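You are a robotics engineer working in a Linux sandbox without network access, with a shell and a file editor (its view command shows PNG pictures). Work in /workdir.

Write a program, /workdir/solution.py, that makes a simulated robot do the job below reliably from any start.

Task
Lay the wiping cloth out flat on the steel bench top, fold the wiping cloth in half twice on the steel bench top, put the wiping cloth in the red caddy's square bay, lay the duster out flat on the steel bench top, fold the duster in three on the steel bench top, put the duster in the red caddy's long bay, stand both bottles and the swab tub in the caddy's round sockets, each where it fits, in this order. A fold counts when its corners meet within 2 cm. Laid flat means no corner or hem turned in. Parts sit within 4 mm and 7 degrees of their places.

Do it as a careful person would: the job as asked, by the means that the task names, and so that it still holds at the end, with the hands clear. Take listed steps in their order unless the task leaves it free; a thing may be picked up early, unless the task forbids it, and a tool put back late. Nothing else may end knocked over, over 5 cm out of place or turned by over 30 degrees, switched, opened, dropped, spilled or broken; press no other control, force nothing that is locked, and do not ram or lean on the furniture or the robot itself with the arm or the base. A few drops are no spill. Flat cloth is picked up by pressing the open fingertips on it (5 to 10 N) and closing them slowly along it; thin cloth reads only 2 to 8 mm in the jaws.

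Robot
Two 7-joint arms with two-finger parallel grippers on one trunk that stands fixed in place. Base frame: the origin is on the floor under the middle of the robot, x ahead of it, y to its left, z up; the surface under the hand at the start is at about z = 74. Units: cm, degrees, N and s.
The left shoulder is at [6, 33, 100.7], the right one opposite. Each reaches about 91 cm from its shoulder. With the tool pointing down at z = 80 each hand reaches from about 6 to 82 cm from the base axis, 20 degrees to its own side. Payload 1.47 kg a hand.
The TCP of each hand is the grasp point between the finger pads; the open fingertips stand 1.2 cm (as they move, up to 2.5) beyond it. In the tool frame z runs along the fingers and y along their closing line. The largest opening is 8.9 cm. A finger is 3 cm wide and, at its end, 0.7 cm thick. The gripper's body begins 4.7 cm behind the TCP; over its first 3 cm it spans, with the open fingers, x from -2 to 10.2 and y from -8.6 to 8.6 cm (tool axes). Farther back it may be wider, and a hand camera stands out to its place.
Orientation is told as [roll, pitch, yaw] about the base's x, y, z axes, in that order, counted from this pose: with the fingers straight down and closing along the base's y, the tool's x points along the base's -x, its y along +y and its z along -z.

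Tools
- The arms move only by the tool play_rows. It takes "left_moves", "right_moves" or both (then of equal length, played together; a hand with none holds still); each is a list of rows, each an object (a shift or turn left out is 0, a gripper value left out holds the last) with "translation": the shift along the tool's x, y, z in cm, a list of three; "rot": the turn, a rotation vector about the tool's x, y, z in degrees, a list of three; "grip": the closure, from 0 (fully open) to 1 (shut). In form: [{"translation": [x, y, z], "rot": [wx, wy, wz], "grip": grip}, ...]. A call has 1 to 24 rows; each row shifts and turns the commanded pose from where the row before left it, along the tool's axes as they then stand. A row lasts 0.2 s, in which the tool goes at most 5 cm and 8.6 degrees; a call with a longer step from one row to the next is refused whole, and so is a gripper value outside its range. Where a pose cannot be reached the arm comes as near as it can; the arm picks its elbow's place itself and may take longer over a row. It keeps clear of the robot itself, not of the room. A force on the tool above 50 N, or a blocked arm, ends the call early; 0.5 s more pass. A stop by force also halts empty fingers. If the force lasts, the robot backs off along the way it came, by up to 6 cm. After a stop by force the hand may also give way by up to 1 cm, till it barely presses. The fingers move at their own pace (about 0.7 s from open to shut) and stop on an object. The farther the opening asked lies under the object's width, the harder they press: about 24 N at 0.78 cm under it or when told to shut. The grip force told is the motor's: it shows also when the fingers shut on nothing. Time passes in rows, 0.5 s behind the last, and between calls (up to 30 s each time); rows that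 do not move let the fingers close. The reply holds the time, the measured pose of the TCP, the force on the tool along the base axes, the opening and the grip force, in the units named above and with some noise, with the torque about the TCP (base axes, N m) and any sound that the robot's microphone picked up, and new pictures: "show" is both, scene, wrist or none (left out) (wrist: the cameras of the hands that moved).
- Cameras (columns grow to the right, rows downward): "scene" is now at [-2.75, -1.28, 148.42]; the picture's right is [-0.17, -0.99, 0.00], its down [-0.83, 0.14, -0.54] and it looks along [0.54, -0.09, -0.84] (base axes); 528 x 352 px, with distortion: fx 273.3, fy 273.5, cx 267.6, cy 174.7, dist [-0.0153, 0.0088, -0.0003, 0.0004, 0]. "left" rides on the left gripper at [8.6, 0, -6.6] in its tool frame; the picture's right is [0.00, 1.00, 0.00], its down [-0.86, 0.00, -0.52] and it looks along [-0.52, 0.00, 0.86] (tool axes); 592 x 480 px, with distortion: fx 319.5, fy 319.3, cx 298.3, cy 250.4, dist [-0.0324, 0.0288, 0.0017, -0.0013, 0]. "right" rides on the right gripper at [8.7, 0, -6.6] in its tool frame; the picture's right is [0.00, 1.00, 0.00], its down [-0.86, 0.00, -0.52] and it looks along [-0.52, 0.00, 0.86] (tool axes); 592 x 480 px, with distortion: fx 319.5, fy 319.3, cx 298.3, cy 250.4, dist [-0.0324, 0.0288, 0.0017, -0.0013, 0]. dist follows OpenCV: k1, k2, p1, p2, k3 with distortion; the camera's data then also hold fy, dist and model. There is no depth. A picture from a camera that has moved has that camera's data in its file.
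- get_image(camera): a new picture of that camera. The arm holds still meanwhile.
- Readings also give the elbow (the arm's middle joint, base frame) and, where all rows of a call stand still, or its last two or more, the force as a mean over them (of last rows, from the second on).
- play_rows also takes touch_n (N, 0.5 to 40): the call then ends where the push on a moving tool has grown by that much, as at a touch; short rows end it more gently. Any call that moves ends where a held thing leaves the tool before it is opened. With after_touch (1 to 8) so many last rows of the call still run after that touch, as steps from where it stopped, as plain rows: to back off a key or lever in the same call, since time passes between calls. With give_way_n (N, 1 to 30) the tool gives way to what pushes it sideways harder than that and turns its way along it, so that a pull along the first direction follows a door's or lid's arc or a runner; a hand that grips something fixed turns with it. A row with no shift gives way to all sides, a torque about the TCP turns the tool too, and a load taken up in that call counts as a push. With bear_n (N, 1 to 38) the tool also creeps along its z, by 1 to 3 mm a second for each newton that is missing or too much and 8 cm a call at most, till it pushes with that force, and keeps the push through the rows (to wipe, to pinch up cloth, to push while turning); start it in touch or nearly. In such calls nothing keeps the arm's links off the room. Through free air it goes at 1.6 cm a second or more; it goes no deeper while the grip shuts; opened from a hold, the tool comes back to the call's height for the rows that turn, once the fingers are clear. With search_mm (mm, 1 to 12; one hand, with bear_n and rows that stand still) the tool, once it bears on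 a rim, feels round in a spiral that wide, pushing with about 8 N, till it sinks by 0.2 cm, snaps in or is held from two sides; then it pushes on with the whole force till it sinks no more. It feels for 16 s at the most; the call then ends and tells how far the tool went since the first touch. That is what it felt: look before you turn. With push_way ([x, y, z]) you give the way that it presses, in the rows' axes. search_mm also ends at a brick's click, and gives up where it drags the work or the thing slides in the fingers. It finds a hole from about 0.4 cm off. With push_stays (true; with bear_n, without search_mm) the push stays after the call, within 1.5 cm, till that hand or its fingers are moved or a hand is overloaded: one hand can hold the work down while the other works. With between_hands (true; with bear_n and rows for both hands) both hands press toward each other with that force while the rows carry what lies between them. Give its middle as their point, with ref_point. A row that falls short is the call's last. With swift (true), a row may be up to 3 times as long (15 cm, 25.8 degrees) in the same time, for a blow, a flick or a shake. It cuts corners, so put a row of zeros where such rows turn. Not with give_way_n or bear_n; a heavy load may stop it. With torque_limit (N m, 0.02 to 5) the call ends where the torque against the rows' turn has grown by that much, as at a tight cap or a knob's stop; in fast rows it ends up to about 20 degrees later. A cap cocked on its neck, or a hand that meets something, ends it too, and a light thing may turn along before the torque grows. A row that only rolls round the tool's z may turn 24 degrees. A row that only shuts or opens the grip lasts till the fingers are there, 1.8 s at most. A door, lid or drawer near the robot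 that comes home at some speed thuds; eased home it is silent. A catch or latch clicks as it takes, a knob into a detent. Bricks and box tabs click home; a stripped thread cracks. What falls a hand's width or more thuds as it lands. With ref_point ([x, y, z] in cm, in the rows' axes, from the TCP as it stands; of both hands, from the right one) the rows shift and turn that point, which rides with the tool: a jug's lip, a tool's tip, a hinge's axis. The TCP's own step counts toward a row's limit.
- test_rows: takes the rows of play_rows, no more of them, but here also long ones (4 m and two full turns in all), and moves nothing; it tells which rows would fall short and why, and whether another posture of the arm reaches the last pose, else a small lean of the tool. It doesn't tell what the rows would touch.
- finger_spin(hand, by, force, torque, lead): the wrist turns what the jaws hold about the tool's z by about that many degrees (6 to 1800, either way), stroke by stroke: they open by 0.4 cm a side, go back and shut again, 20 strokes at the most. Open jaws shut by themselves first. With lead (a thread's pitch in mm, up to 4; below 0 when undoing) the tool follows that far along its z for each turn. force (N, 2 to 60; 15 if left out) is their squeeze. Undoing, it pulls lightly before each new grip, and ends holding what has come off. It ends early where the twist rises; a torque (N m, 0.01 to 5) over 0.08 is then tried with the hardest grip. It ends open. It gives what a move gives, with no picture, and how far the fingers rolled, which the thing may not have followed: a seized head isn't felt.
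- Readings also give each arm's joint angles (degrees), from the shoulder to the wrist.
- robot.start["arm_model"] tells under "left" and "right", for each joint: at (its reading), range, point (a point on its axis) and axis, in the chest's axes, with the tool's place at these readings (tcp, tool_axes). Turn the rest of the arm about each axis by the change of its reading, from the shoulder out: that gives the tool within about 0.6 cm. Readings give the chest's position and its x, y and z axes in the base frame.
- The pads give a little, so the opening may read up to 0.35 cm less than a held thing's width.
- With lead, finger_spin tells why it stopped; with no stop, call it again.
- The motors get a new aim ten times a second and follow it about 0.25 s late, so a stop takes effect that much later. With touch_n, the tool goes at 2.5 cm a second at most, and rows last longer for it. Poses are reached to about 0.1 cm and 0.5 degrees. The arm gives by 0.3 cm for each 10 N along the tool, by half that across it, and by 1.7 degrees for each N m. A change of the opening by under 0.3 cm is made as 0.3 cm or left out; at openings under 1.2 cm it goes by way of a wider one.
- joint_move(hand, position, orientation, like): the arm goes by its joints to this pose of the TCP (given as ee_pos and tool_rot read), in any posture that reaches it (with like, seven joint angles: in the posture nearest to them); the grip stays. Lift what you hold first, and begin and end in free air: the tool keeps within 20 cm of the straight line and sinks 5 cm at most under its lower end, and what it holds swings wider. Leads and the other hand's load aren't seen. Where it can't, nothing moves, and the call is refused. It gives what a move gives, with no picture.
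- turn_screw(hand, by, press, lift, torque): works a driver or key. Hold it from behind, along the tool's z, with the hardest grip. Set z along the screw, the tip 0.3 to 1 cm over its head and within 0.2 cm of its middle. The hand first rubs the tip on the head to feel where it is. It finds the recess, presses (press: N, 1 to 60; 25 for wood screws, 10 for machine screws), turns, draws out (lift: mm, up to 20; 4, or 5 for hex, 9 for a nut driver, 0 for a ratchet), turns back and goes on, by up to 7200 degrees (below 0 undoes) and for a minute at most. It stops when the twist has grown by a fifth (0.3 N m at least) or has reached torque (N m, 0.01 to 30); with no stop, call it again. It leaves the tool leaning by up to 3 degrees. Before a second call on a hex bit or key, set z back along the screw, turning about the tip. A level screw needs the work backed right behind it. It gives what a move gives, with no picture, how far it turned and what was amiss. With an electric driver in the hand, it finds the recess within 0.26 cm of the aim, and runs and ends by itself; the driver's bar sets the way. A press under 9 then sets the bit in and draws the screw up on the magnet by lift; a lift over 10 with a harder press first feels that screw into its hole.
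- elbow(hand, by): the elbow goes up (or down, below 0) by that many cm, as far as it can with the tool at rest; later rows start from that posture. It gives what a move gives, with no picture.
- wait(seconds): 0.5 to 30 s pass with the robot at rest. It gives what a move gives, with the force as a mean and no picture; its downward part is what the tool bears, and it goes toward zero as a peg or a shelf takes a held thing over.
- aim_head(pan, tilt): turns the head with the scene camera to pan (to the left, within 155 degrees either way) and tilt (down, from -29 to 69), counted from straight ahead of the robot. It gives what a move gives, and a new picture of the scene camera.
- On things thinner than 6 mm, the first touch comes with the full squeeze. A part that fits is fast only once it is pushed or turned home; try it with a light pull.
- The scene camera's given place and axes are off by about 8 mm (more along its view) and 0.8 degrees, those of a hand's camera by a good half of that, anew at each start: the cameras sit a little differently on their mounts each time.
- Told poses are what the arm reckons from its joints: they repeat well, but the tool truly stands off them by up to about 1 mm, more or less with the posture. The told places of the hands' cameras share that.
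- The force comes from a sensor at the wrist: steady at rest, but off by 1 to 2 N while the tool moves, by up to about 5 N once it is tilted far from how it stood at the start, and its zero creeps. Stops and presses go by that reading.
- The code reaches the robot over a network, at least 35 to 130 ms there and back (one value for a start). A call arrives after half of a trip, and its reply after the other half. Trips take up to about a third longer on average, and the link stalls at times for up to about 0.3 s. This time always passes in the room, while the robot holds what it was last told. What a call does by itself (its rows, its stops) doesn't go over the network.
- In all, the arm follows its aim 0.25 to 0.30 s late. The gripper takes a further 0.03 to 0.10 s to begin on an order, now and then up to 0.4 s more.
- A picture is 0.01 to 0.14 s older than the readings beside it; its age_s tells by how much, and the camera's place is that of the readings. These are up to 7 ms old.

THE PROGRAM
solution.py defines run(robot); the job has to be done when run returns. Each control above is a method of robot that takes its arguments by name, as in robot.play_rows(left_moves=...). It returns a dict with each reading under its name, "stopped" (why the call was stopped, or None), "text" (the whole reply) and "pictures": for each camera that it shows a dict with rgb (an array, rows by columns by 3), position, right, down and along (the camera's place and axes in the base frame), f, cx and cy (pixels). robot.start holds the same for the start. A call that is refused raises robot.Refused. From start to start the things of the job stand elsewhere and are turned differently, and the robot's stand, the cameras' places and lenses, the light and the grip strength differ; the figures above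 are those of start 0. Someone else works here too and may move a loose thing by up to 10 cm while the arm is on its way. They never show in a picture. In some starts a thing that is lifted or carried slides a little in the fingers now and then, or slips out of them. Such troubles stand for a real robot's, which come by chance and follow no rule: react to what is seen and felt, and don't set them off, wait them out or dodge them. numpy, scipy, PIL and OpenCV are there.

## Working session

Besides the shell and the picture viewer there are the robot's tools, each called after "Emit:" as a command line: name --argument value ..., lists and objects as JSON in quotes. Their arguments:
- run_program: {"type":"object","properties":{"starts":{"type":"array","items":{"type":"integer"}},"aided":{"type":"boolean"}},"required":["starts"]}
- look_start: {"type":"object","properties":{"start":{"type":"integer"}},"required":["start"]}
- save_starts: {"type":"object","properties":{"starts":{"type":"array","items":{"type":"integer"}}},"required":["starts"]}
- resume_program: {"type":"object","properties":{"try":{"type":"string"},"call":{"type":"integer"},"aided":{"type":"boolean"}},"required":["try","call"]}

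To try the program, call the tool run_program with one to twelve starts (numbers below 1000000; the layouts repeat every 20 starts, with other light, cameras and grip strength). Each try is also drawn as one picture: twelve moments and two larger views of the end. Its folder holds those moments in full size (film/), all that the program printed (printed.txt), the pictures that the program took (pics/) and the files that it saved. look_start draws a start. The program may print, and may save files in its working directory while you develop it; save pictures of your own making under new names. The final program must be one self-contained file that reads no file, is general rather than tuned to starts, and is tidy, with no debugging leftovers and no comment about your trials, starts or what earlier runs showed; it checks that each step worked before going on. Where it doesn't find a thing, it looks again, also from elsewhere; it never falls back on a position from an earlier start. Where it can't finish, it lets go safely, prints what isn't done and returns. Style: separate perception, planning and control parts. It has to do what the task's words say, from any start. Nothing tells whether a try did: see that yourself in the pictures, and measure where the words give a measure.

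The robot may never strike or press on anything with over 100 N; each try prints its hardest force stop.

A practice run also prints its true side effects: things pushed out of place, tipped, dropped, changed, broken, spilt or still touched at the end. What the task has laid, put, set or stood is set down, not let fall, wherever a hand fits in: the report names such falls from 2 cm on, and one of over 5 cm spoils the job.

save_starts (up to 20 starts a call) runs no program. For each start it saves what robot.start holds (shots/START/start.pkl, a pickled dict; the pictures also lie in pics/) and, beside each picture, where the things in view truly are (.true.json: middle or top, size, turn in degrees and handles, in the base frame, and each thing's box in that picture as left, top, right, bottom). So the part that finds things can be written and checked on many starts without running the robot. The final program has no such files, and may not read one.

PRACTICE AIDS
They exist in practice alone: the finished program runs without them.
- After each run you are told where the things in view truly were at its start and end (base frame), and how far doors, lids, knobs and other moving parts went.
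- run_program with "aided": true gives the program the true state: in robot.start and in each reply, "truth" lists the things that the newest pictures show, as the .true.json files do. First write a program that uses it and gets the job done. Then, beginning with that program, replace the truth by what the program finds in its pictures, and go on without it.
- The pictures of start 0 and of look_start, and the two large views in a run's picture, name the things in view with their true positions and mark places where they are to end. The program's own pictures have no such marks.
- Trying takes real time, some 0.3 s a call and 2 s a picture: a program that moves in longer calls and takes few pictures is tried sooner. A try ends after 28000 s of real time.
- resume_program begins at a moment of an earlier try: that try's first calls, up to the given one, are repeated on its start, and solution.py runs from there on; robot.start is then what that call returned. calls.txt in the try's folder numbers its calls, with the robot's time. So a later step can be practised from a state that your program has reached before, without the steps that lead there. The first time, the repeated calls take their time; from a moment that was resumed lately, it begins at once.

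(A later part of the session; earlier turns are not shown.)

```bash
cd /workdir; ls; wc -l src/*.py; ls dev | head -100
```

```text
__pycache__
dev
pics
runs
shots
solution.py
src
start0
    64 src/a_head.py
   122 src/b_view.py
   153 src/c_caddy.py
   189 src/d_cloth.py
   166 src/e_round.py
   146 src/f_plan.py
   390 src/g_clothplan.py
   122 src/g_roundplan.py
   301 src/h_arms.py
   105 src/i_place.py
   423 src/j_cloth.py
   142 src/k_round.py
    36 src/l_job.py
  2359 total
b2.py
bench1.py
blue.py
bluestat.py
brief.py
build.sh
cal012.pkl
cal1.py
cal2.py
classes.py
cloth1.py
corners.py
curls.py
dents.pkl
dents.py
draw.py
e1.py
e10.py
e11.py
e12.py
e13.py
e14.py
e15.py
e16.py
e2.py
e3.py
e4.py
e5.py
e6.py
e7.py
e8.py
e9.py
flapstat.py
flow.py
hem.py
hooks.py
hooks_029.py
hues.py
irons.py
kin.py
last.sh
layers.py
layouts.pkl
lib0.py
lib1.py
look1.py
m1.py
m2.py
m3.py
m4.py
m5.py
mm.py
mock.py
mock4.py
mockh.py
mont.py
n1.py
n10.py
n11.py
n12.py
n13.py
n2.py
n3.py
n4.py
n5.py
n6.py
n7.py
n8.py
n8_main.py
n9.py
off.py
pick.py
r1.py
sheet.py
spreads.py
src_029
src_031
src_032
src_034
src_036
src_037
src_038
src_041
src_044
src_046
t.py
t_lying.py
tent.py
tri.py
zoom.py
```

```bash
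cd /workdir; cat src/j_cloth.py
```

```text
class ClothWork:
    """Flattens, folds and stows one cloth."""

    def __init__(self, arms, place, cloth):
        self.arms, self.place, self.cloth = arms, place, cloth
        self.whereabouts = self.doubted = None
        self.released, self.misses, self.peeled = [], 0, False

    def put_away(self):
        """Lay the cloth flat, fold it and put it in its bay; begin anew where a fold doesn't hold."""
        for _ in range(5):
            with contextlib.suppress(Setback):
                return self.stow(self.fold(*self.lay_flat()))
        raise Trouble(f"the {self.cloth.name} doesn't stay folded")

    def fold(self, patch, quad):
        raise NotImplementedError

    def take_edge(self, grips, out, nip):
        raise NotImplementedError

    def see(self, height=50.0):
        """The whole cloth, seen from above."""
        arms, place = self.arms, self.place
        for attempt in range(6):
            if self.whereabouts is None:
                patch = find_patch(arms.look("scene"), self.cloth.colour, place.bench, 1.0)
                self.whereabouts = (place.centre, place.caddy.middle)[attempt % 2] if patch is None else patch.middle
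            hand, other = HANDS if self.whereabouts[1] > place.centre[1] - 20 else HANDS[::-1]
            yaw = (270, 180, 180, 120)[2 * (hand == "right") + attempt // 2 % 2]
            arms.travel({hand: view_pose(hand, self.whereabouts, yaw, height), other: place.rest(other)})
            patch = find_patch(arms.look(hand), self.cloth.colour, place.bench, 0.2 if hand == "left" else 0.9)
            self.whereabouts = None if patch is None else patch.box()[0]
            if patch is not None and patch.whole:
                return patch
            height = min(height + 5, 55)
        raise Trouble(f"the {self.cloth.name} is not in view")

    def see_from_right(self, patch):
        """The cloth as the right hand sees it from the other side, where a raised corner can't pass for a flat one."""
        arms = self.arms
        arms.travel({"left": self.place.rest("left"), "right": view_pose("right", patch.middle, 90, 50.0)})
        other = find_patch(arms.look("right"), self.cloth.colour, self.place.bench)
        return other if other is not None and other.whole else patch

    def approach(self, grips, patch):
        """Bring the hands over their grips. Tells whether the cloth still lies as it was seen."""
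        waiting = {hand: self.place.rest(hand) for hand in HANDS if hand not in grips}
        self.arms.travel({**waiting, **{hand: pose.raised_to(TABLE + 9) for hand, pose in grips.items()}})
        hand = next(iter(grips))
        seen_twice = self.doubted is not None and apart(self.doubted, patch.middle) < 0.8
        unmoved = seen_twice or lies_as_seen(patch, self.arms.look(hand), self.cloth.colour, grips[hand].xy)
        self.doubted = None if unmoved else patch.middle
        return unmoved

    def carry(self, waypoints, **options):
        """Move with the cloth. Where that fails or a hand loses it, lay it down and give the step up."""
        hands = list(waypoints[0])
        stopped = "the cloth slipped" if not self.arms.hold_cloth(hands) else self.arms.follow(waypoints, **options)
        if stopped or not self.arms.hold_cloth(hands):
            self.put_down(hands)
            raise Setback(f"the {self.cloth.name} had to be put down: {stopped or 'it slipped'}")

    def put_down(self, hands):
        """Lay whatever these hands still hold on the free bench top."""
        arms, centre = self.arms, self.place.centre
        holding = [hand for hand in hands if arms.hold_cloth([hand])]
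        self.whereabouts, self.released = None, []
        if len(holding) == 1 and arms.pose(holding[0]).tip[2] > TABLE + 6:
            hand = holding[0]
            other = HANDS[hand == "left"]
            arms.follow([{other: self.place.rest(other).but(yaw=arms.pose(other).yaw)}])
            way, yaw = toward(180), arms.pose(hand).yaw
            path = drawing_path(centre + 11 * way, way, self.cloth.side, 2.0)
            arms.follow([{hand: Pose(point, yaw)} for point in [at(arms.pose(hand).xy, path[0][2])] + path], step=3)
        elif holding:
            arms.follow([carried(arms.poses(holding), at(centre, arms.pose(holding[0]).tip[2])),
                         carried(arms.poses(holding), at(centre + [8, 0], TABLE + 1.0))] if len(holding) == 2 else
                        [{holding[0]: arms.pose(holding[0]).moved(up=-0.1)}], step=3)
        if holding:
            arms.let_go(holding, 5.0)

    def move_aside(self):
        """Slide the cloth off the free part of the bench top."""
        bench, centre = self.place.bench, self.place.centre
        for _ in range(5):
            patch = self.see(42.0)
            if np.hypot(*(patch.outline - centre).T).min() > 26:
                return
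            with contextlib.suppress(Setback):
                self.slide_to(patch, np.array([bench.near + 36, bench.left - 14]))
        if np.hypot(*(self.see(42.0).outline - centre).T).min() < 21:
            raise Trouble(f"the {self.cloth.name} can't be moved out of the way")

    def slide_to(self, patch, spot):
        """Push the cloth to a spot by the part of it that goes first."""
        shift = spot - patch.middle
        shift *= min(1.0, 28 / apart(shift, 0))
        inner = patch.inner_places(2.5)
        lead = inner[np.argmax((inner - patch.middle) @ unit(shift) - 0.5 * np.abs((inner - patch.middle) @ across(unit(shift))))]
        self.whereabouts = patch.middle + shift * self.push(patch, lead, shift, 4.0)

    def push(self, patch, spot, shift, force):
        """Press on a spot of the cloth and push it along as far as a hand reaches. Returns the share that was done."""
        for share, hand in itertools.product((1.0, 0.7, 0.45, 0.25), HANDS):
            grips = easiest_grips({hand: [pose for pose in pinch_poses(hand, spot, shift, 1.5)
                                          if in_reach(hand, pose.moved(share * shift, up=3))]})
            if grips:
                if not self.approach(grips, patch):
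                    return 0.0
                self.arms.slide(hand, grips[hand], share * shift, force)
                return share
        raise Setback(f"the {self.cloth.name} is out of reach")

    def lay_flat(self):
        """Spread and smooth the cloth until it lies flat. Returns its patch and quad.

        What smoothing doesn't mend is tucked under; the cloth is then turned over, which brings that to the top."""
        cloth, flips, flipped, stale, widest = self.cloth, 0, False, 0, 0.0
        for attempt in range(20):
            patch, tucked = self.see(), False
            if self.place.caddy.gap(patch.outline).min() < 0.5:
                self.fetch(patch)
                continue
            if lies_open(patch, cloth, flipped):
                patch, off = self.smooth_out(patch, curled=flips > 0)
                tucked = off > 1.05 + 0.3 * (flips > 0) + 0.1 * flips + 0.02 * attempt
                if not tucked and apart(patch.middle, self.place.centre) < 12:
                    return patch, fit_quad(patch)
            stale = 0 if patch.area > 1.08 * widest else stale + 1
            widest, flipped = max(widest, patch.area), False
            doubled = 0.38 < patch.area / cloth.side ** 2 < 0.56 and not self.peeled and peeling_stroke(patch)
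            self.peeled = bool(doubled)
            if doubled:
                self.push(patch, *doubled, 2.5)
            elif patch.area < 0.6 * cloth.side ** 2 and (stale > 3 or attempt % 2 == 0 and lies_folded(patch)):
                self.shake_loose(patch, attempt)
                stale, widest = 0, 0.0
            else:
                with contextlib.suppress(Setback):
                    flipped = self.open_further(patch, flip=tucked) and tucked
                    flips += flipped
        raise Trouble(f"the {cloth.name} doesn't lie flat")

    def smooth_out(self, patch, curled):
        """Stroke the corners of the open cloth for as long as that helps. Returns its patch and how uneven it stays."""
        cloth, done, last = self.cloth, [], math.inf
        for rounds in itertools.count():
            judged, tolerance, off = patch, 0.62 + 0.08 * rounds, unevenness(patch, cloth)
            if off < tolerance:
                judged = max(patch, self.see_from_right(patch), key=lambda seen: unevenness(seen, cloth))
                off = unevenness(judged, cloth)
            gaining = rounds < 2 + curled or (rounds < 6 and off < max(last - 0.25, 1.3))
            plan = gaining and tolerance <= off < 10 and plan_smoothing(judged, cloth, done, curled)
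            if not plan:
                return patch, off
            strokes, poses = plan
            if self.approach(poses, judged):
                self.arms.smooth(poses, strokes)
                done += strokes.values()
            patch, last = self.see(), off

    def open_further(self, patch, flip):
        """Spread the cloth by its best pair of tips, or else bring it where it has some. Tells whether it was spread."""
        centre, pairs = self.place.centre, ranked_pairs(patch, fit_quad(patch), self.cloth, self.released)
        astray = apart(patch.middle, centre) > 10
        for worth, a, b in pairs:
            if worth < (0.7 if astray else 0.0) * pairs[0][0] or astray and patch.area < 0.28 * self.cloth.side ** 2:
                break
            plan = plan_spread(patch, self.cloth, a, b, centre, TIP_NIPS[self.misses % len(TIP_NIPS)], flip)
            if plan:
                return self.approach(plan.grips, patch) and self.spread(plan)
        if astray:
            self.slide_to(patch, centre)
        else:
            self.shake_loose(patch, 0)
        return False

    def spread(self, plan):
        """Pinch two tips, let the cloth hang between them and draw it out over the bench. Tells whether that was done."""
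        arms, centre, side = self.arms, self.place.centre, self.cloth.side
        if not arms.pinch(plan.grips, plan.nip.force, slack=0.8,
                          shifts={hand: inward * plan.nip.shift for hand, inward in plan.inward.items()}):
            arms.unpinch_tips(plan.outward(arms.poses()))
            self.misses += 1
            return False
        self.misses, self.whereabouts = 0, centre
        held, line = arms.poses(), toward(self.cloth.heading + 90)
        swing = wrap(heading(line) - heading(held["left"].xy - held["right"].xy))
        span = np.clip(apart(held["left"].xy, held["right"].xy) - 0.8, 10.5, side - 3)
        yaws = {hand: pose.yaw + swing for hand, pose in held.items()}
        self.carry([{hand: pose.moved(up=14) for hand, pose in held.items()},
                    carried(held, at(centre, TABLE + 19), swing / 2),
                    side_by_side(at(centre, TABLE + 20), line, span, yaws)], step=2.6)
        span = arms.tauten(side - 4.2)
        for share in (1.0, 0.6, 0.3, 0.0):
            yaws = {hand: pose.yaw + swing + share * (plan.turns[hand] - swing) for hand, pose in held.items()}
            if hands_room(side_by_side(at(centre, TABLE), line, span, yaws)) > 1.5:
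                break
        self.draw_out(lambda middle: side_by_side(middle, line, span, yaws), plan.way, side - 1.5)
        if plan.flip:
            arms.sweep_free(3.0, 4.5 * plan.way, -0.2)
        else:
            arms.unpinch_tips(plan.outward(arms.poses()))
        return True

    def draw_out(self, hands_at, way, hang):
        """Lay the hanging cloth down. Its foot meets the bench slowly and at a low angle, so that it trails."""
        centre = self.place.centre
        for drag in (8.0, 6.0, 4.0, 2.0, 0.0):
            path = [hands_at(point) for point in drawing_path(centre + way * (hang / 2 - 1.5), way, hang, drag)]
            if all(apart(pose.xy, SHOULDERS[hand][:2]) < 83 for hand, pose in path[0].items()):
                break
        self.carry([hands_at(at(centre, TABLE + hang + 1.5)), *path[:1] * 5], step=2.4)
        self.carry(path[1:2], step=0.8)
        self.carry(path[2:], step=2.0)
        self.released, self.whereabouts = [pose.xy for pose in self.arms.poses().values()], centre

    def shake_loose(self, patch, choice):
        """Lift the top layer alone near a tip, so that folds fall out, and lay the cloth down again."""
        tips = find_tips(patch)
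        for tip in tips[choice % max(len(tips), 1):] + tips:
            grips = easiest_grips({"left": pinch_poses("left", tip.place + 4.0 * tip.inward, tip.inward, 4.0)})
            if grips:
                if self.approach(grips, patch):
                    if self.arms.pinch(grips, 7.0, TABLE + 0.5):
                        self.arms.rise(["left"], 28.0)
                    self.put_down(["left"])
                return
        self.slide_to(patch, self.place.centre + [1, 0])

    def fetch(self, patch):
        """Take the cloth out of or off the caddy and lay it on the free bench top."""
        arms, caddy = self.arms, self.place.caddy
        grips = easiest_grips({"right": pinch_poses("right", spot_between_walls(patch, caddy), toward(caddy.turn), 4.5)})
        if grips is None:
            raise Trouble(f"the {self.cloth.name} is out of reach")
        arms.travel({"left": self.place.rest("left"), "right": grips["right"].raised_to(RIM + 4)})
        if arms.pinch(grips, 9.0, arms.feel_down("right", TABLE + 0.3)) and arms.opening("right") < 2.5:
            arms.rise(["right"], self.cloth.side + 3)
            self.put_down(["right"])
        else:
            arms.let_go(["right"], 5.0)

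    def take_by_line(self, patch, quad, share, way, nips, take):
        """Take hold of a ridge along a fold line with both hands.

        Returns the line's middle, the way across it, the cloth's length that way and the width of the pinch."""
        for nip in nips:
            first, second, way, length = fold_line(quad, share, way)
            grips = line_grips(first, second, nip)
            if grips is None:
                raise Setback(f"the fold line of the {self.cloth.name} is out of reach")
            if self.approach(grips, patch) and take(grips, nip):
                return (first + second) / 2, way, length, nip.gap
            patch = self.see()
            quad = fit_quad(patch)
            if quad is None:
                break
        raise Setback(f"the {self.cloth.name} can't be taken along its fold line")

    def pinch_ridge(self, grips, nip):
        """Pinch a single layer with both hands, or else smooth it out again. Tells whether they hold it."""
        arms, thickest = self.arms, 0.8 if nip is RIDGE_NIPS[0] else 2.0
        if arms.pinch(grips, nip.force, TABLE + 0.25) and max(map(arms.opening, HANDS)) < thickest:
            return True
        arms.unpinch(HANDS, nip.gap + 1.0, nip.force)
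        return False

    def iron(self, strokes):
        """Press a fresh fold and stroke its flap flat."""
        poses = stroke_poses(strokes)
        if poses:
            self.arms.travel({hand: pose.raised_to(TABLE + 9) for hand, pose in poses.items()})
            self.arms.smooth(poses, strokes, tilt=2.6)

    def see_folded(self, length, width, tolerance=FOLD_TOLERANCE):
        """The cloth and its quad, if it lies folded to this size."""
        patch = self.see(44.0)
        quad = fit_quad(patch)
        if fold_error(quad, length, width) > tolerance:
            raise Setback(f"the corners of the {self.cloth.name} don't meet")
        return patch, quad

    def stow(self, patch):
        """Put the folded cloth in its bay."""
        place, bay, lips = self.place, self.cloth.bay, self.cloth.lips
        for attempt in range(6):
            if place.caddy_has_moved():
                place.look_at_caddy()
            if place.caddy.gap(patch.outline).min() > 0.5:
                with contextlib.suppress(Setback):
                    self.lay_in_bay(patch, lips[attempt % len(lips)], choosy=attempt < len(lips))
            elif place.caddy.beyond(bay, patch.outline).max() < 2.5:
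                self.nudge_into_bay(patch)
            else:
                break
            patch = self.see_folded(*self.cloth.folded, self.cloth.tolerance)[0]
            if self.is_in_bay(patch):
                return
        raise Setback(f"the {self.cloth.name} doesn't lie in the {bay.name}")

    def is_in_bay(self, patch):
        return self.place.caddy.beyond(self.cloth.bay, patch.outline).max() < 0.4

    def lay_in_bay(self, patch, nip, choosy):
        """Take the folded cloth by an edge, let it hang and lay it into its bay.

        A `choosy` try is given up where a hand has missed the inner layers or bunched up the outer one."""
        arms, place = self.arms, self.place
        grips, out, hang = plan_stow(fit_quad(patch), self.cloth, place.caddy, nip)
        if not self.approach(grips, patch):
            return
        taken = self.take_edge(grips, out, nip)
        if not taken or choosy and not all(self.cloth.thick < arms.opening(hand) < 1.0 for hand in grips):
            return arms.let_go(list(grips), 3.0)
        held, way = arms.poses(grips), toward(place.caddy.turn + 180)
        middle, swing = np.mean([pose.xy for pose in held.values()], axis=0), wrap(heading(way) - heading(out))
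        path = path_into_bay(place.caddy, self.cloth, hang)
        self.carry([carried(held, at(middle - 0.3 * hang * out, TABLE + 0.6 * hang)),
                    carried(held, at(middle - 0.7 * hang * out, path[0][2]))], step=1.5)
        self.carry([carried(held, path[0], swing)], step=2.0, turn=4)
        self.whereabouts = place.caddy.place(self.cloth.bay.middle)
        if place.caddy_has_moved():
            path, self.whereabouts = drawing_path(place.centre + way * hang / 2, way, hang, 4.0, TABLE + 0.3), place.centre
        self.carry([carried(held, point, swing) for point in path[:1] * 4 + path[1:]], step=1.2)
        arms.let_go(list(grips), 3.0)

    def nudge_into_bay(self, patch):
        """Push a cloth that rests on a wall of its bay toward the bay's middle."""
        caddy, middle = self.place.caddy, patch.box()[0]
        shift = caddy.place(self.cloth.bay.middle) - middle
        grips = easiest_grips({"right": pinch_poses("right", middle + unit(shift), toward(caddy.turn), 1.5)})
        if grips and self.approach(grips, patch):
            self.arms.slide("right", grips["right"], shift, top=CADDY_FLOOR + 1.0)


class WipingClothWork(ClothWork):

    def fold(self, patch, quad):
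        side, first, second = self.cloth.side, toward(self.cloth.heading - 90), toward(self.cloth.heading + 167)
        self.halve(first, 0.0, 0.0, *self.take_by_line(patch, quad, 0.485, first, RIDGE_NIPS, self.pinch_ridge))
        patch, quad = self.see_folded(side, side / 2)
        self.halve(second, 0.3, 1.2, *self.take_by_line(patch, quad, 0.5, second, TENT_NIPS, self.squeeze_ridge))
        return self.see_folded(*self.cloth.folded)[0]

    def take_edge(self, grips, out, nip):
        return self.arms.pinch(grips, nip.force, TABLE + 0.7, dict.fromkeys(grips, -nip.shift * out))

    def squeeze_ridge(self, grips, nip):
        """Take both layers of the halved cloth. Tells whether the hands hold them.

        The right hand pinches them where the fold joins them and lifts them into a tent, whose ridge the left hand takes."""
        arms = self.arms
        arms.pinch({"right": grips["right"]}, nip.force, TABLE + 0.5)
        if not 0.27 < arms.opening("right") < 0.8:
            arms.unpinch(["right"], nip.gap + 1.0, nip.force)
            return False
        right = arms.pose("right").raised_to(TABLE + TENT_HEIGHT)
        left = astride_ridge(grips, right, TENT_SLOPE, 2.0)
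        arms.move({"left": left.moved(2.5 * unit(left.xy - right.xy), up=6.5).but(gap=5.5)})
        self.carry([{"right": right}], step=0.8)
        for depth in (2.0, 3.0):
            arms.move({"left": astride_ridge(grips, right, TENT_SLOPE, depth).but(gap=5.5)}, step=2.0)
            if arms.squeeze("left") > 0.32:
                break
        self.carry([{"left": astride_ridge(grips, right, 0.0, depth), "right": right}], step=1.0)
        return True

    def halve(self, way, thicker, slant, middle, now, length, gap):
        """Lift the cloth by its middle line, so that the halves hang together, and lay them down toward `way`.

        With `slant` the right end meets the bench first, so that the loose corners on the left trail when they do."""
        swing = wrap(heading(way) - heading(now))
        swing, way = (swing, way) if abs(swing) > 8 else (0.0, now)
        held, hang = self.arms.poses(), (length - gap) / 2
        level = {hand: pose.raised_to(TABLE) for hand, pose in held.items()}
        slanting, top, run = slanted(held, slant), hang + 2.8 + 1.4 * slant, 6.0 + 3.0 * slant
        start = self.place.centre - way * (hang / 2 + 6.5 - gap / 4)
        path = [(slanting, 0, top)] * 6 + [(slanting, 0.5, top - 1.4), (slanting, run, hang - 1.2 - 0.5 * slant),
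                                           (level, hang + run - 1.5, 1.5 + thicker), (level, hang + run + 0.5, 0.8 + thicker)]
        self.carry([carried(held, at(middle, TABLE + hang + 2.8))], step=1.6)
        self.carry([carried(slanting, at(start, TABLE + top), swing)], step=1.5, turn=3)
        self.carry([carried(hands, at(start + way * along, TABLE + z), swing) for hands, along, z in path], step=1.0)
        self.arms.let_go(HANDS, 3.5)
        self.whereabouts = self.place.centre


class DusterWork(ClothWork):

    def fold(self, patch, quad):
        """Fold the near third over and the far third over that, like a letter."""
        side, ahead = self.cloth.side, toward(self.cloth.heading)
        self.fold_flap(patch, quad, -ahead, 0.64, 2.0)
        self.fold_flap(*self.see_folded(side, side * 2 / 3), ahead, 1.0, 2.6)
        return self.see_folded(*self.cloth.folded)[0]

    def fold_flap(self, patch, quad, out, share, height):
        """Take the hem that faces `out`, carry it to a share of the cloth's length and let go of it at a height
        at which the fingers stay clear of the layers below."""
        arms = self.arms
        for nip in HEM_NIPS * 2:
            first, second, out, length = fold_line(quad, 1.0, out)
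            grips = hem_grips(first, second, out, nip)
            if grips is None:
                self.slide_to(patch, patch.middle - 6.0 * out)
            elif self.approach(grips, patch):
                if arms.lift_hem(grips, out, nip) and min(map(arms.opening, HANDS)) > 0.13:
                    self.carry(flap_path(arms.poses(), -out, share * length / 2 - nip.depth, height), step=1.1, turn=5)
                    self.whereabouts = quad.middle - out * share * length / 4
                    arms.sweep_free(2.0, -3.0 * out, 0.0)
                    return self.iron(flap_strokes(*fold_line(quad, 1 - share / 2, out)[:2], -out))
                arms.let_go(HANDS, 3.0)
            patch = self.see()
            quad = fit_quad(patch)
            if quad is None:
                break
        raise Setback(f"the hem of the {self.cloth.name} can't be taken")

    def take_edge(self, grips, out, nip):
        return self.arms.lift_hem(grips, out, nip, TABLE + 0.5)
```

```bash
cd /workdir; cat src/l_job.py; diff dev/src_044 src | head -400
```

```text
def attempt(arms, action, times=3):
    """Do a step; after a trouble, empty the hands and go at it again."""
    for left in reversed(range(times)):
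        try:
            return action()
        except Trouble:
            if not left:
                raise
            arms.empty_hands()


def run(robot):
    arms = Arms(robot)
    place = Workplace(arms)
    containers = ContainerWork(arms, place)
    wiping_cloth, duster = WipingClothWork(arms, place, WIPING_CLOTH), DusterWork(arms, place, DUSTER)
    steps = [("find the bench and the caddy", place.survey),
             ("stand the bottles and the tub out of the way", containers.clear_the_way),
             ("slide the duster out of the way", duster.move_aside),
             ("flatten, fold and stow the wiping cloth", wiping_cloth.put_away),
             ("flatten, fold and stow the duster", duster.put_away)]
    steps += [(f"stand the {container.name} in its socket", functools.partial(containers.seat, container))
              for container in CONTAINERS]
    try:
        while steps:
            attempt(arms, steps[0][1])
            del steps[0]
    except (Trouble, OutOfTime) as trouble:
        print(f"Stopped: {trouble}. Not done: {'; '.join(name for name, _ in steps)}.")
    arms.deadline = math.inf
    with contextlib.suppress(Trouble):
        arms.empty_hands()
        if place.centre is not None:
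            arms.travel({hand: place.rest(hand) for hand in HANDS})
diff dev/src_044/g_clothplan.py src/g_clothplan.py
12a13,17
>     @property
>     def depth(self):
>         """How far inside of the outline the inner finger stands."""
>         return self.inset + self.gap / 2
> 
16,17c21,22
<     """A square cloth, the heading at which the hands reach its folds best, its size when folded and by how much
<     its outline may then be off, and the nip that takes the folded cloth by an edge."""
---
>     """A square cloth and the heading at which the hands reach its folds best. Folded, it has a size, may be off that
>     by a `tolerance` in its bay, is taken by an edge with one of the `lips`, and then reads at least so `thick`."""
24c29,30
<     lip: Nip
---
>     lips: tuple
>     thick: float
28,29c34,38
< WIPING_CLOTH = Cloth("wiping cloth", "blue", 29.7, 20.0, (14.85, 14.85), 2.2, Nip(1.0, 4.0, 8.0, 2.0, 6.0), SQUARE_BAY)
< DUSTER = Cloth("duster", "yellow", 26.9, -12.0, (26.9, 9.0), 2.8, Nip(0.6, 3.4, 7.0, tilt=6.0), LONG_BAY)
---
> WIPING_CLOTH = Cloth("wiping cloth", "blue", 29.7, 20.0, (14.85, 14.85), 2.2,
>                      (Nip(1.1, 4.2, 8.0, 2.1, 6.0), Nip(1.4, 4.8, 8.0, 2.4, 6.0)), 0.3, SQUARE_BAY)
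> DUSTER = Cloth("duster", "yellow", 26.9, -12.0, (26.9, 9.0), 2.8,
>                (Nip(0.95, 3.7, 7.0, tilt=5.0), Nip(1.3, 4.3, 7.0, tilt=4.5), Nip(1.6, 4.9, 9.0, tilt=5.0)), 0.225, LONG_BAY)
> FOLD_TOLERANCE = 1.7
32c41
< HEM_NIPS = (Nip(0.75, 3.4, 7.0, tilt=2.5), Nip(0.9, 3.6, 7.0, tilt=2.5), Nip(0.6, 3.4, 9.0, tilt=3.0))
---
> HEM_NIPS = (Nip(0.8, 3.5, 7.0, tilt=2.4), Nip(0.95, 3.7, 7.0, tilt=2.2), Nip(0.7, 3.4, 9.0, tilt=2.8))
62a72,77
> def lies_folded(patch):
>     """Whether a cloth lies in neat layers, so that none of its corners is bare."""
>     quad = fit_quad(patch)
>     return quad is not None and max(quad.dents.max(), 1.5 * quad.waviness) < 1.3 and quad.sides.min() > 7
> 
> 
242,243c257,261
<     tilts = [-nip.tilt * (nip.gap + 0.7) / (gap + 0.7) if tilt is None else tilt for gap, tilt in HEM_TURN]
<     poses = [pressed.but(gap=gap, lean=pressed.lean + (nip.tilt + tilt) * out) for (gap, _), tilt in zip(HEM_TURN, tilts)]
---
>     poses = []
>     for gap, tilt in HEM_TURN:
>         gap *= max(1.0, nip.depth / 2.65)
>         tilt = -nip.tilt * (nip.gap + 0.7) / (gap + 0.7) if tilt is None else tilt
>         poses.append(pressed.but(gap=gap, lean=pressed.lean + (nip.tilt + tilt) * out))
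265,266c283,284
< def flap_path(held, way, radius):
<     """Poses that carry a hem over in an arc. The hands lean at the end, so that the hem isn't bent there."""
---
> def flap_path(held, way, radius, height):
>     """Poses that carry a hem over in an arc that ends at a height. The hands then lean, so that the hem isn't bent."""
272,273c290,291
<         poses = carried(held, at(hinge + along * way, TABLE + up + np.interp(angle, [0, 90], [1.3, 0.6])))
<         path.append({hand: pose.but(lean=pose.lean - np.interp(angle, [15, 105], [30, 0]) * way) for hand, pose in poses.items()})
---
>         poses = carried(held, at(hinge + along * way, TABLE + up + np.interp(angle, [0, 90], [height, 0.6])))
>         path.append({hand: pose.but(lean=pose.lean - np.interp(angle, [15, 105], [40, 0]) * way) for hand, pose in poses.items()})
280c298
<     strokes = [Stroke(end + 9.0 * way, end + 3.0 * inward + 2.2 * way, unit(way - 0.25 * inward), 8.6, 0.0)
---
>     strokes = [Stroke(end + 9.0 * way, end + 3.0 * inward + 3.0 * way, unit(way - 0.25 * inward), 8.6, 0.0)
312c330,337
< def plan_stow(quad, cloth, caddy):
---
> def slanted(held, by):
>     """Both hands with the left one raised and the right one lowered by so much, and no farther apart than before."""
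>     line = held["left"].tip - held["right"].tip
>     inward = (apart(line[:2], 0) - math.sqrt(line @ line - (line[2] + 2 * by) ** 2)) / 2 * unit(line[:2])
>     return {"left": held["left"].moved(-inward, up=by), "right": held["right"].moved(inward, up=-by)}
> 
> 
> def plan_stow(quad, cloth, caddy, nip):
316c341
<     nip, target, way = cloth.lip, caddy.place(cloth.bay.middle), toward(caddy.turn + 180)
---
>     target, way = caddy.place(cloth.bay.middle), toward(caddy.turn + 180)
321c346
<     hang, swing = length - nip.inset - nip.gap / 2, wrap(heading(way) - heading(out))
---
>     hang, swing = length - nip.depth, wrap(heading(way) - heading(out))
diff dev/src_044/h_arms.py src/h_arms.py
6a7
> FELL_SHORT = "a hand fell short"
81c82
<                 return "a hand fell short"
---
>                 return FELL_SHORT
93a95,100
>     def set_upright(self, hand, pose):
>         """Take a hand to a pose by its joints, with its elbow upright."""
>         turn = Rotation.from_matrix(pose.axes @ np.diag([-1.0, 1.0, -1.0])).as_euler("xyz", degrees=True)
>         self.call("joint_move", hand=hand, position=pose.tcp.tolist(), orientation=turn.tolist(),
>                   like=upright_posture(hand, pose))
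> 
95c102
<         """Turn hands on the spot by their joints, which also sets their elbows upright."""
---
>         """Turn hands on the spot, and set right the arms that have drifted into a twisted posture."""
97,102c104,116
<             pose = self.pose(hand)
<             if abs(yaw - pose.yaw) > SMALL_TURN or self.elbow_out(hand) > 9:
<                 pose = pose.but(yaw=yaw)
<                 turn = Rotation.from_matrix(pose.axes @ np.diag([-1.0, 1.0, -1.0])).as_euler("xyz", degrees=True)
<                 self.call("joint_move", hand=hand, position=pose.tcp.tolist(), orientation=turn.tolist(),
<                           like=upright_posture(hand, pose))
---
>             twisted = self.elbow_out(hand) > 9 or abs(self.readings[hand + "_joint angles"][4]) > 60
>             if twisted or abs(yaw - self.pose(hand).yaw) > SMALL_TURN:
>                 self.set_upright(hand, self.pose(hand).but(yaw=yaw))
> 
>     def fly(self, *waypoints):
>         """Move through free air. Where that falls short, set the arms upright and go on."""
>         stopped = self.follow(waypoints)
>         if stopped == FELL_SHORT:
>             for hand, pose in self.poses(waypoints[0]).items():
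>                 self.set_upright(hand, pose.raised_to(max(pose.tip[2], TRAVEL_HEIGHT)))
>             stopped = self.follow(waypoints)
>         if stopped:
>             raise Trouble(stopped)
115c129
<             self.move(unturned if there else {hand: aside(hand, pose) for hand, pose in self.poses().items()})
---
>             self.fly(unturned if there else {hand: aside(hand, pose) for hand, pose in self.poses().items()})
117c131
<         self.move(over, goals)
---
>         self.fly(over, goals)
229,233c243,247
<     def sweep_free(self, hands, shift):
<         """Let go of a pinched ridge and brush it over."""
<         self.open(hands, 3.0)
<         self.follow([{hand: pose.moved(shift, up=-0.2) for hand, pose in self.poses(hands).items()}], step=1.0)
<         self.rise(hands)
---
>     def sweep_free(self, gap, shift, up):
>         """Let go with both hands of what stands up between the fingers, and brush it over."""
>         self.open(HANDS, gap)
>         self.follow([{hand: pose.moved(shift, up) for hand, pose in self.poses().items()}], step=1.0)
>         self.rise(HANDS)
diff dev/src_044/i_place.py src/i_place.py
55c55
<         y = max(self.centre[1] + 30, 38) if hand == "left" else min(self.centre[1] - 32, -25)
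---
>         y = max(self.centre[1] + 30, 38) if hand == "left" else min(self.centre[1] - 32, -12)
diff dev/src_044/j_cloth.py src/j_cloth.py
21c21
<     def take_edge(self, grips, out):
---
>     def take_edge(self, grips, out, nip):
138c138
<             elif stale > 3 and patch.area < 0.6 * cloth.side ** 2:
---
>             elif patch.area < 0.6 * cloth.side ** 2 and (stale > 3 or attempt % 2 == 0 and lies_folded(patch)):
204c204
<             arms.sweep_free(HANDS, 4.5 * plan.way)
---
>             arms.sweep_free(3.0, 4.5 * plan.way, -0.2)
279c279
<     def see_folded(self, length, width):
---
>     def see_folded(self, length, width, tolerance=FOLD_TOLERANCE):
283c283
<         if fold_error(quad, length, width) > self.cloth.tolerance:
---
>         if fold_error(quad, length, width) > tolerance:
289,290c289,290
<         place, bay = self.place, self.cloth.bay
<         for _ in range(5):
---
>         place, bay, lips = self.place, self.cloth.bay, self.cloth.lips
>         for attempt in range(6):
295c295
<                     self.lay_in_bay(patch)
---
>                     self.lay_in_bay(patch, lips[attempt % len(lips)], choosy=attempt < len(lips))
300c300
<             patch = self.see_folded(*self.cloth.folded)[0]
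---
>             patch = self.see_folded(*self.cloth.folded, self.cloth.tolerance)[0]
308,309c308,311
<     def lay_in_bay(self, patch):
<         """Take the folded cloth by its near edge, let it hang and lay it into its bay."""
---
>     def lay_in_bay(self, patch, nip, choosy):
>         """Take the folded cloth by an edge, let it hang and lay it into its bay.
> 
>         A `choosy` try is given up where a hand has missed the inner layers or bunched up the outer one."""
311c313
<         grips, out, hang = plan_stow(fit_quad(patch), self.cloth, place.caddy)
---
>         grips, out, hang = plan_stow(fit_quad(patch), self.cloth, place.caddy, nip)
314c316,317
<         if not self.take_edge(grips, out):
---
>         taken = self.take_edge(grips, out, nip)
>         if not taken or choosy and not all(self.cloth.thick < arms.opening(hand) < 1.0 for hand in grips):
341c344
<         self.halve(first, 0.0, *self.take_by_line(patch, quad, 0.492, first, RIDGE_NIPS, self.pinch_ridge))
---
>         self.halve(first, 0.0, 0.0, *self.take_by_line(patch, quad, 0.485, first, RIDGE_NIPS, self.pinch_ridge))
343c346
<         self.halve(second, 0.3, *self.take_by_line(patch, quad, 0.5, second, TENT_NIPS, self.squeeze_ridge))
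---
>         self.halve(second, 0.3, 1.2, *self.take_by_line(patch, quad, 0.5, second, TENT_NIPS, self.squeeze_ridge))
346,347c349
<     def take_edge(self, grips, out):
<         nip = self.cloth.lip
---
>     def take_edge(self, grips, out, nip):
370,371c372,375
<     def halve(self, way, thicker, middle, now, length, gap):
<         """Lift the cloth by its middle line, so that the halves hang together, and lay them down toward `way`."""
---
>     def halve(self, way, thicker, slant, middle, now, length, gap):
>         """Lift the cloth by its middle line, so that the halves hang together, and lay them down toward `way`.
> 
>         With `slant` the right end meets the bench first, so that the loose corners on the left trail when they do."""
375a380
>         slanting, top, run = slanted(held, slant), hang + 2.8 + 1.4 * slant, 6.0 + 3.0 * slant
377,378c382,383
<         path = [(held, 0, hang + 2.8)] * 6 + [(held, 0.5, hang + 1.4), (held, 6.0, hang - 1.2),
<                                               (level, hang + 4.5, 1.5 + thicker), (level, hang + 6.5, 0.8 + thicker)]
---
>         path = [(slanting, 0, top)] * 6 + [(slanting, 0.5, top - 1.4), (slanting, run, hang - 1.2 - 0.5 * slant),
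>                                            (level, hang + run - 1.5, 1.5 + thicker), (level, hang + run + 0.5, 0.8 + thicker)]
380c385
<         self.carry([carried(held, at(start, TABLE + hang + 2.8), swing)], step=1.5, turn=3)
---
>         self.carry([carried(slanting, at(start, TABLE + top), swing)], step=1.5, turn=3)
391,392c396,397
<         self.fold_flap(patch, quad, -ahead, 2 / 3, 0.7)
<         self.fold_flap(*self.see_folded(side, side * 2 / 3), ahead, 1.0, 0.3)
---
>         self.fold_flap(patch, quad, -ahead, 0.64, 2.0)
>         self.fold_flap(*self.see_folded(side, side * 2 / 3), ahead, 1.0, 2.6)
395,396c400,402
<     def fold_flap(self, patch, quad, out, share, short):
<         """Take the hem that faces `out` and lay it down a little short of a share of the cloth's length."""
---
>     def fold_flap(self, patch, quad, out, share, height):
>         """Take the hem that faces `out`, carry it to a share of the cloth's length and let go of it at a height
>         at which the fingers stay clear of the layers below."""
405,406c411
<                     pinned = nip.inset + nip.gap / 2
<                     self.carry(flap_path(arms.poses(), -out, (share * length - short) / 2 - pinned), step=1.1, turn=5)
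---
>                     self.carry(flap_path(arms.poses(), -out, share * length / 2 - nip.depth, height), step=1.1, turn=5)
408c413
<                     arms.sweep_free(HANDS, -3.0 * out)
---
>                     arms.sweep_free(2.0, -3.0 * out, 0.0)
417,418c422,423
<     def take_edge(self, grips, out):
<         return self.arms.lift_hem(grips, out, self.cloth.lip, TABLE + 0.5) and self.arms.opening("right") > 0.225
---
>     def take_edge(self, grips, out, nip):
>         return self.arms.lift_hem(grips, out, nip, TABLE + 0.5)
```

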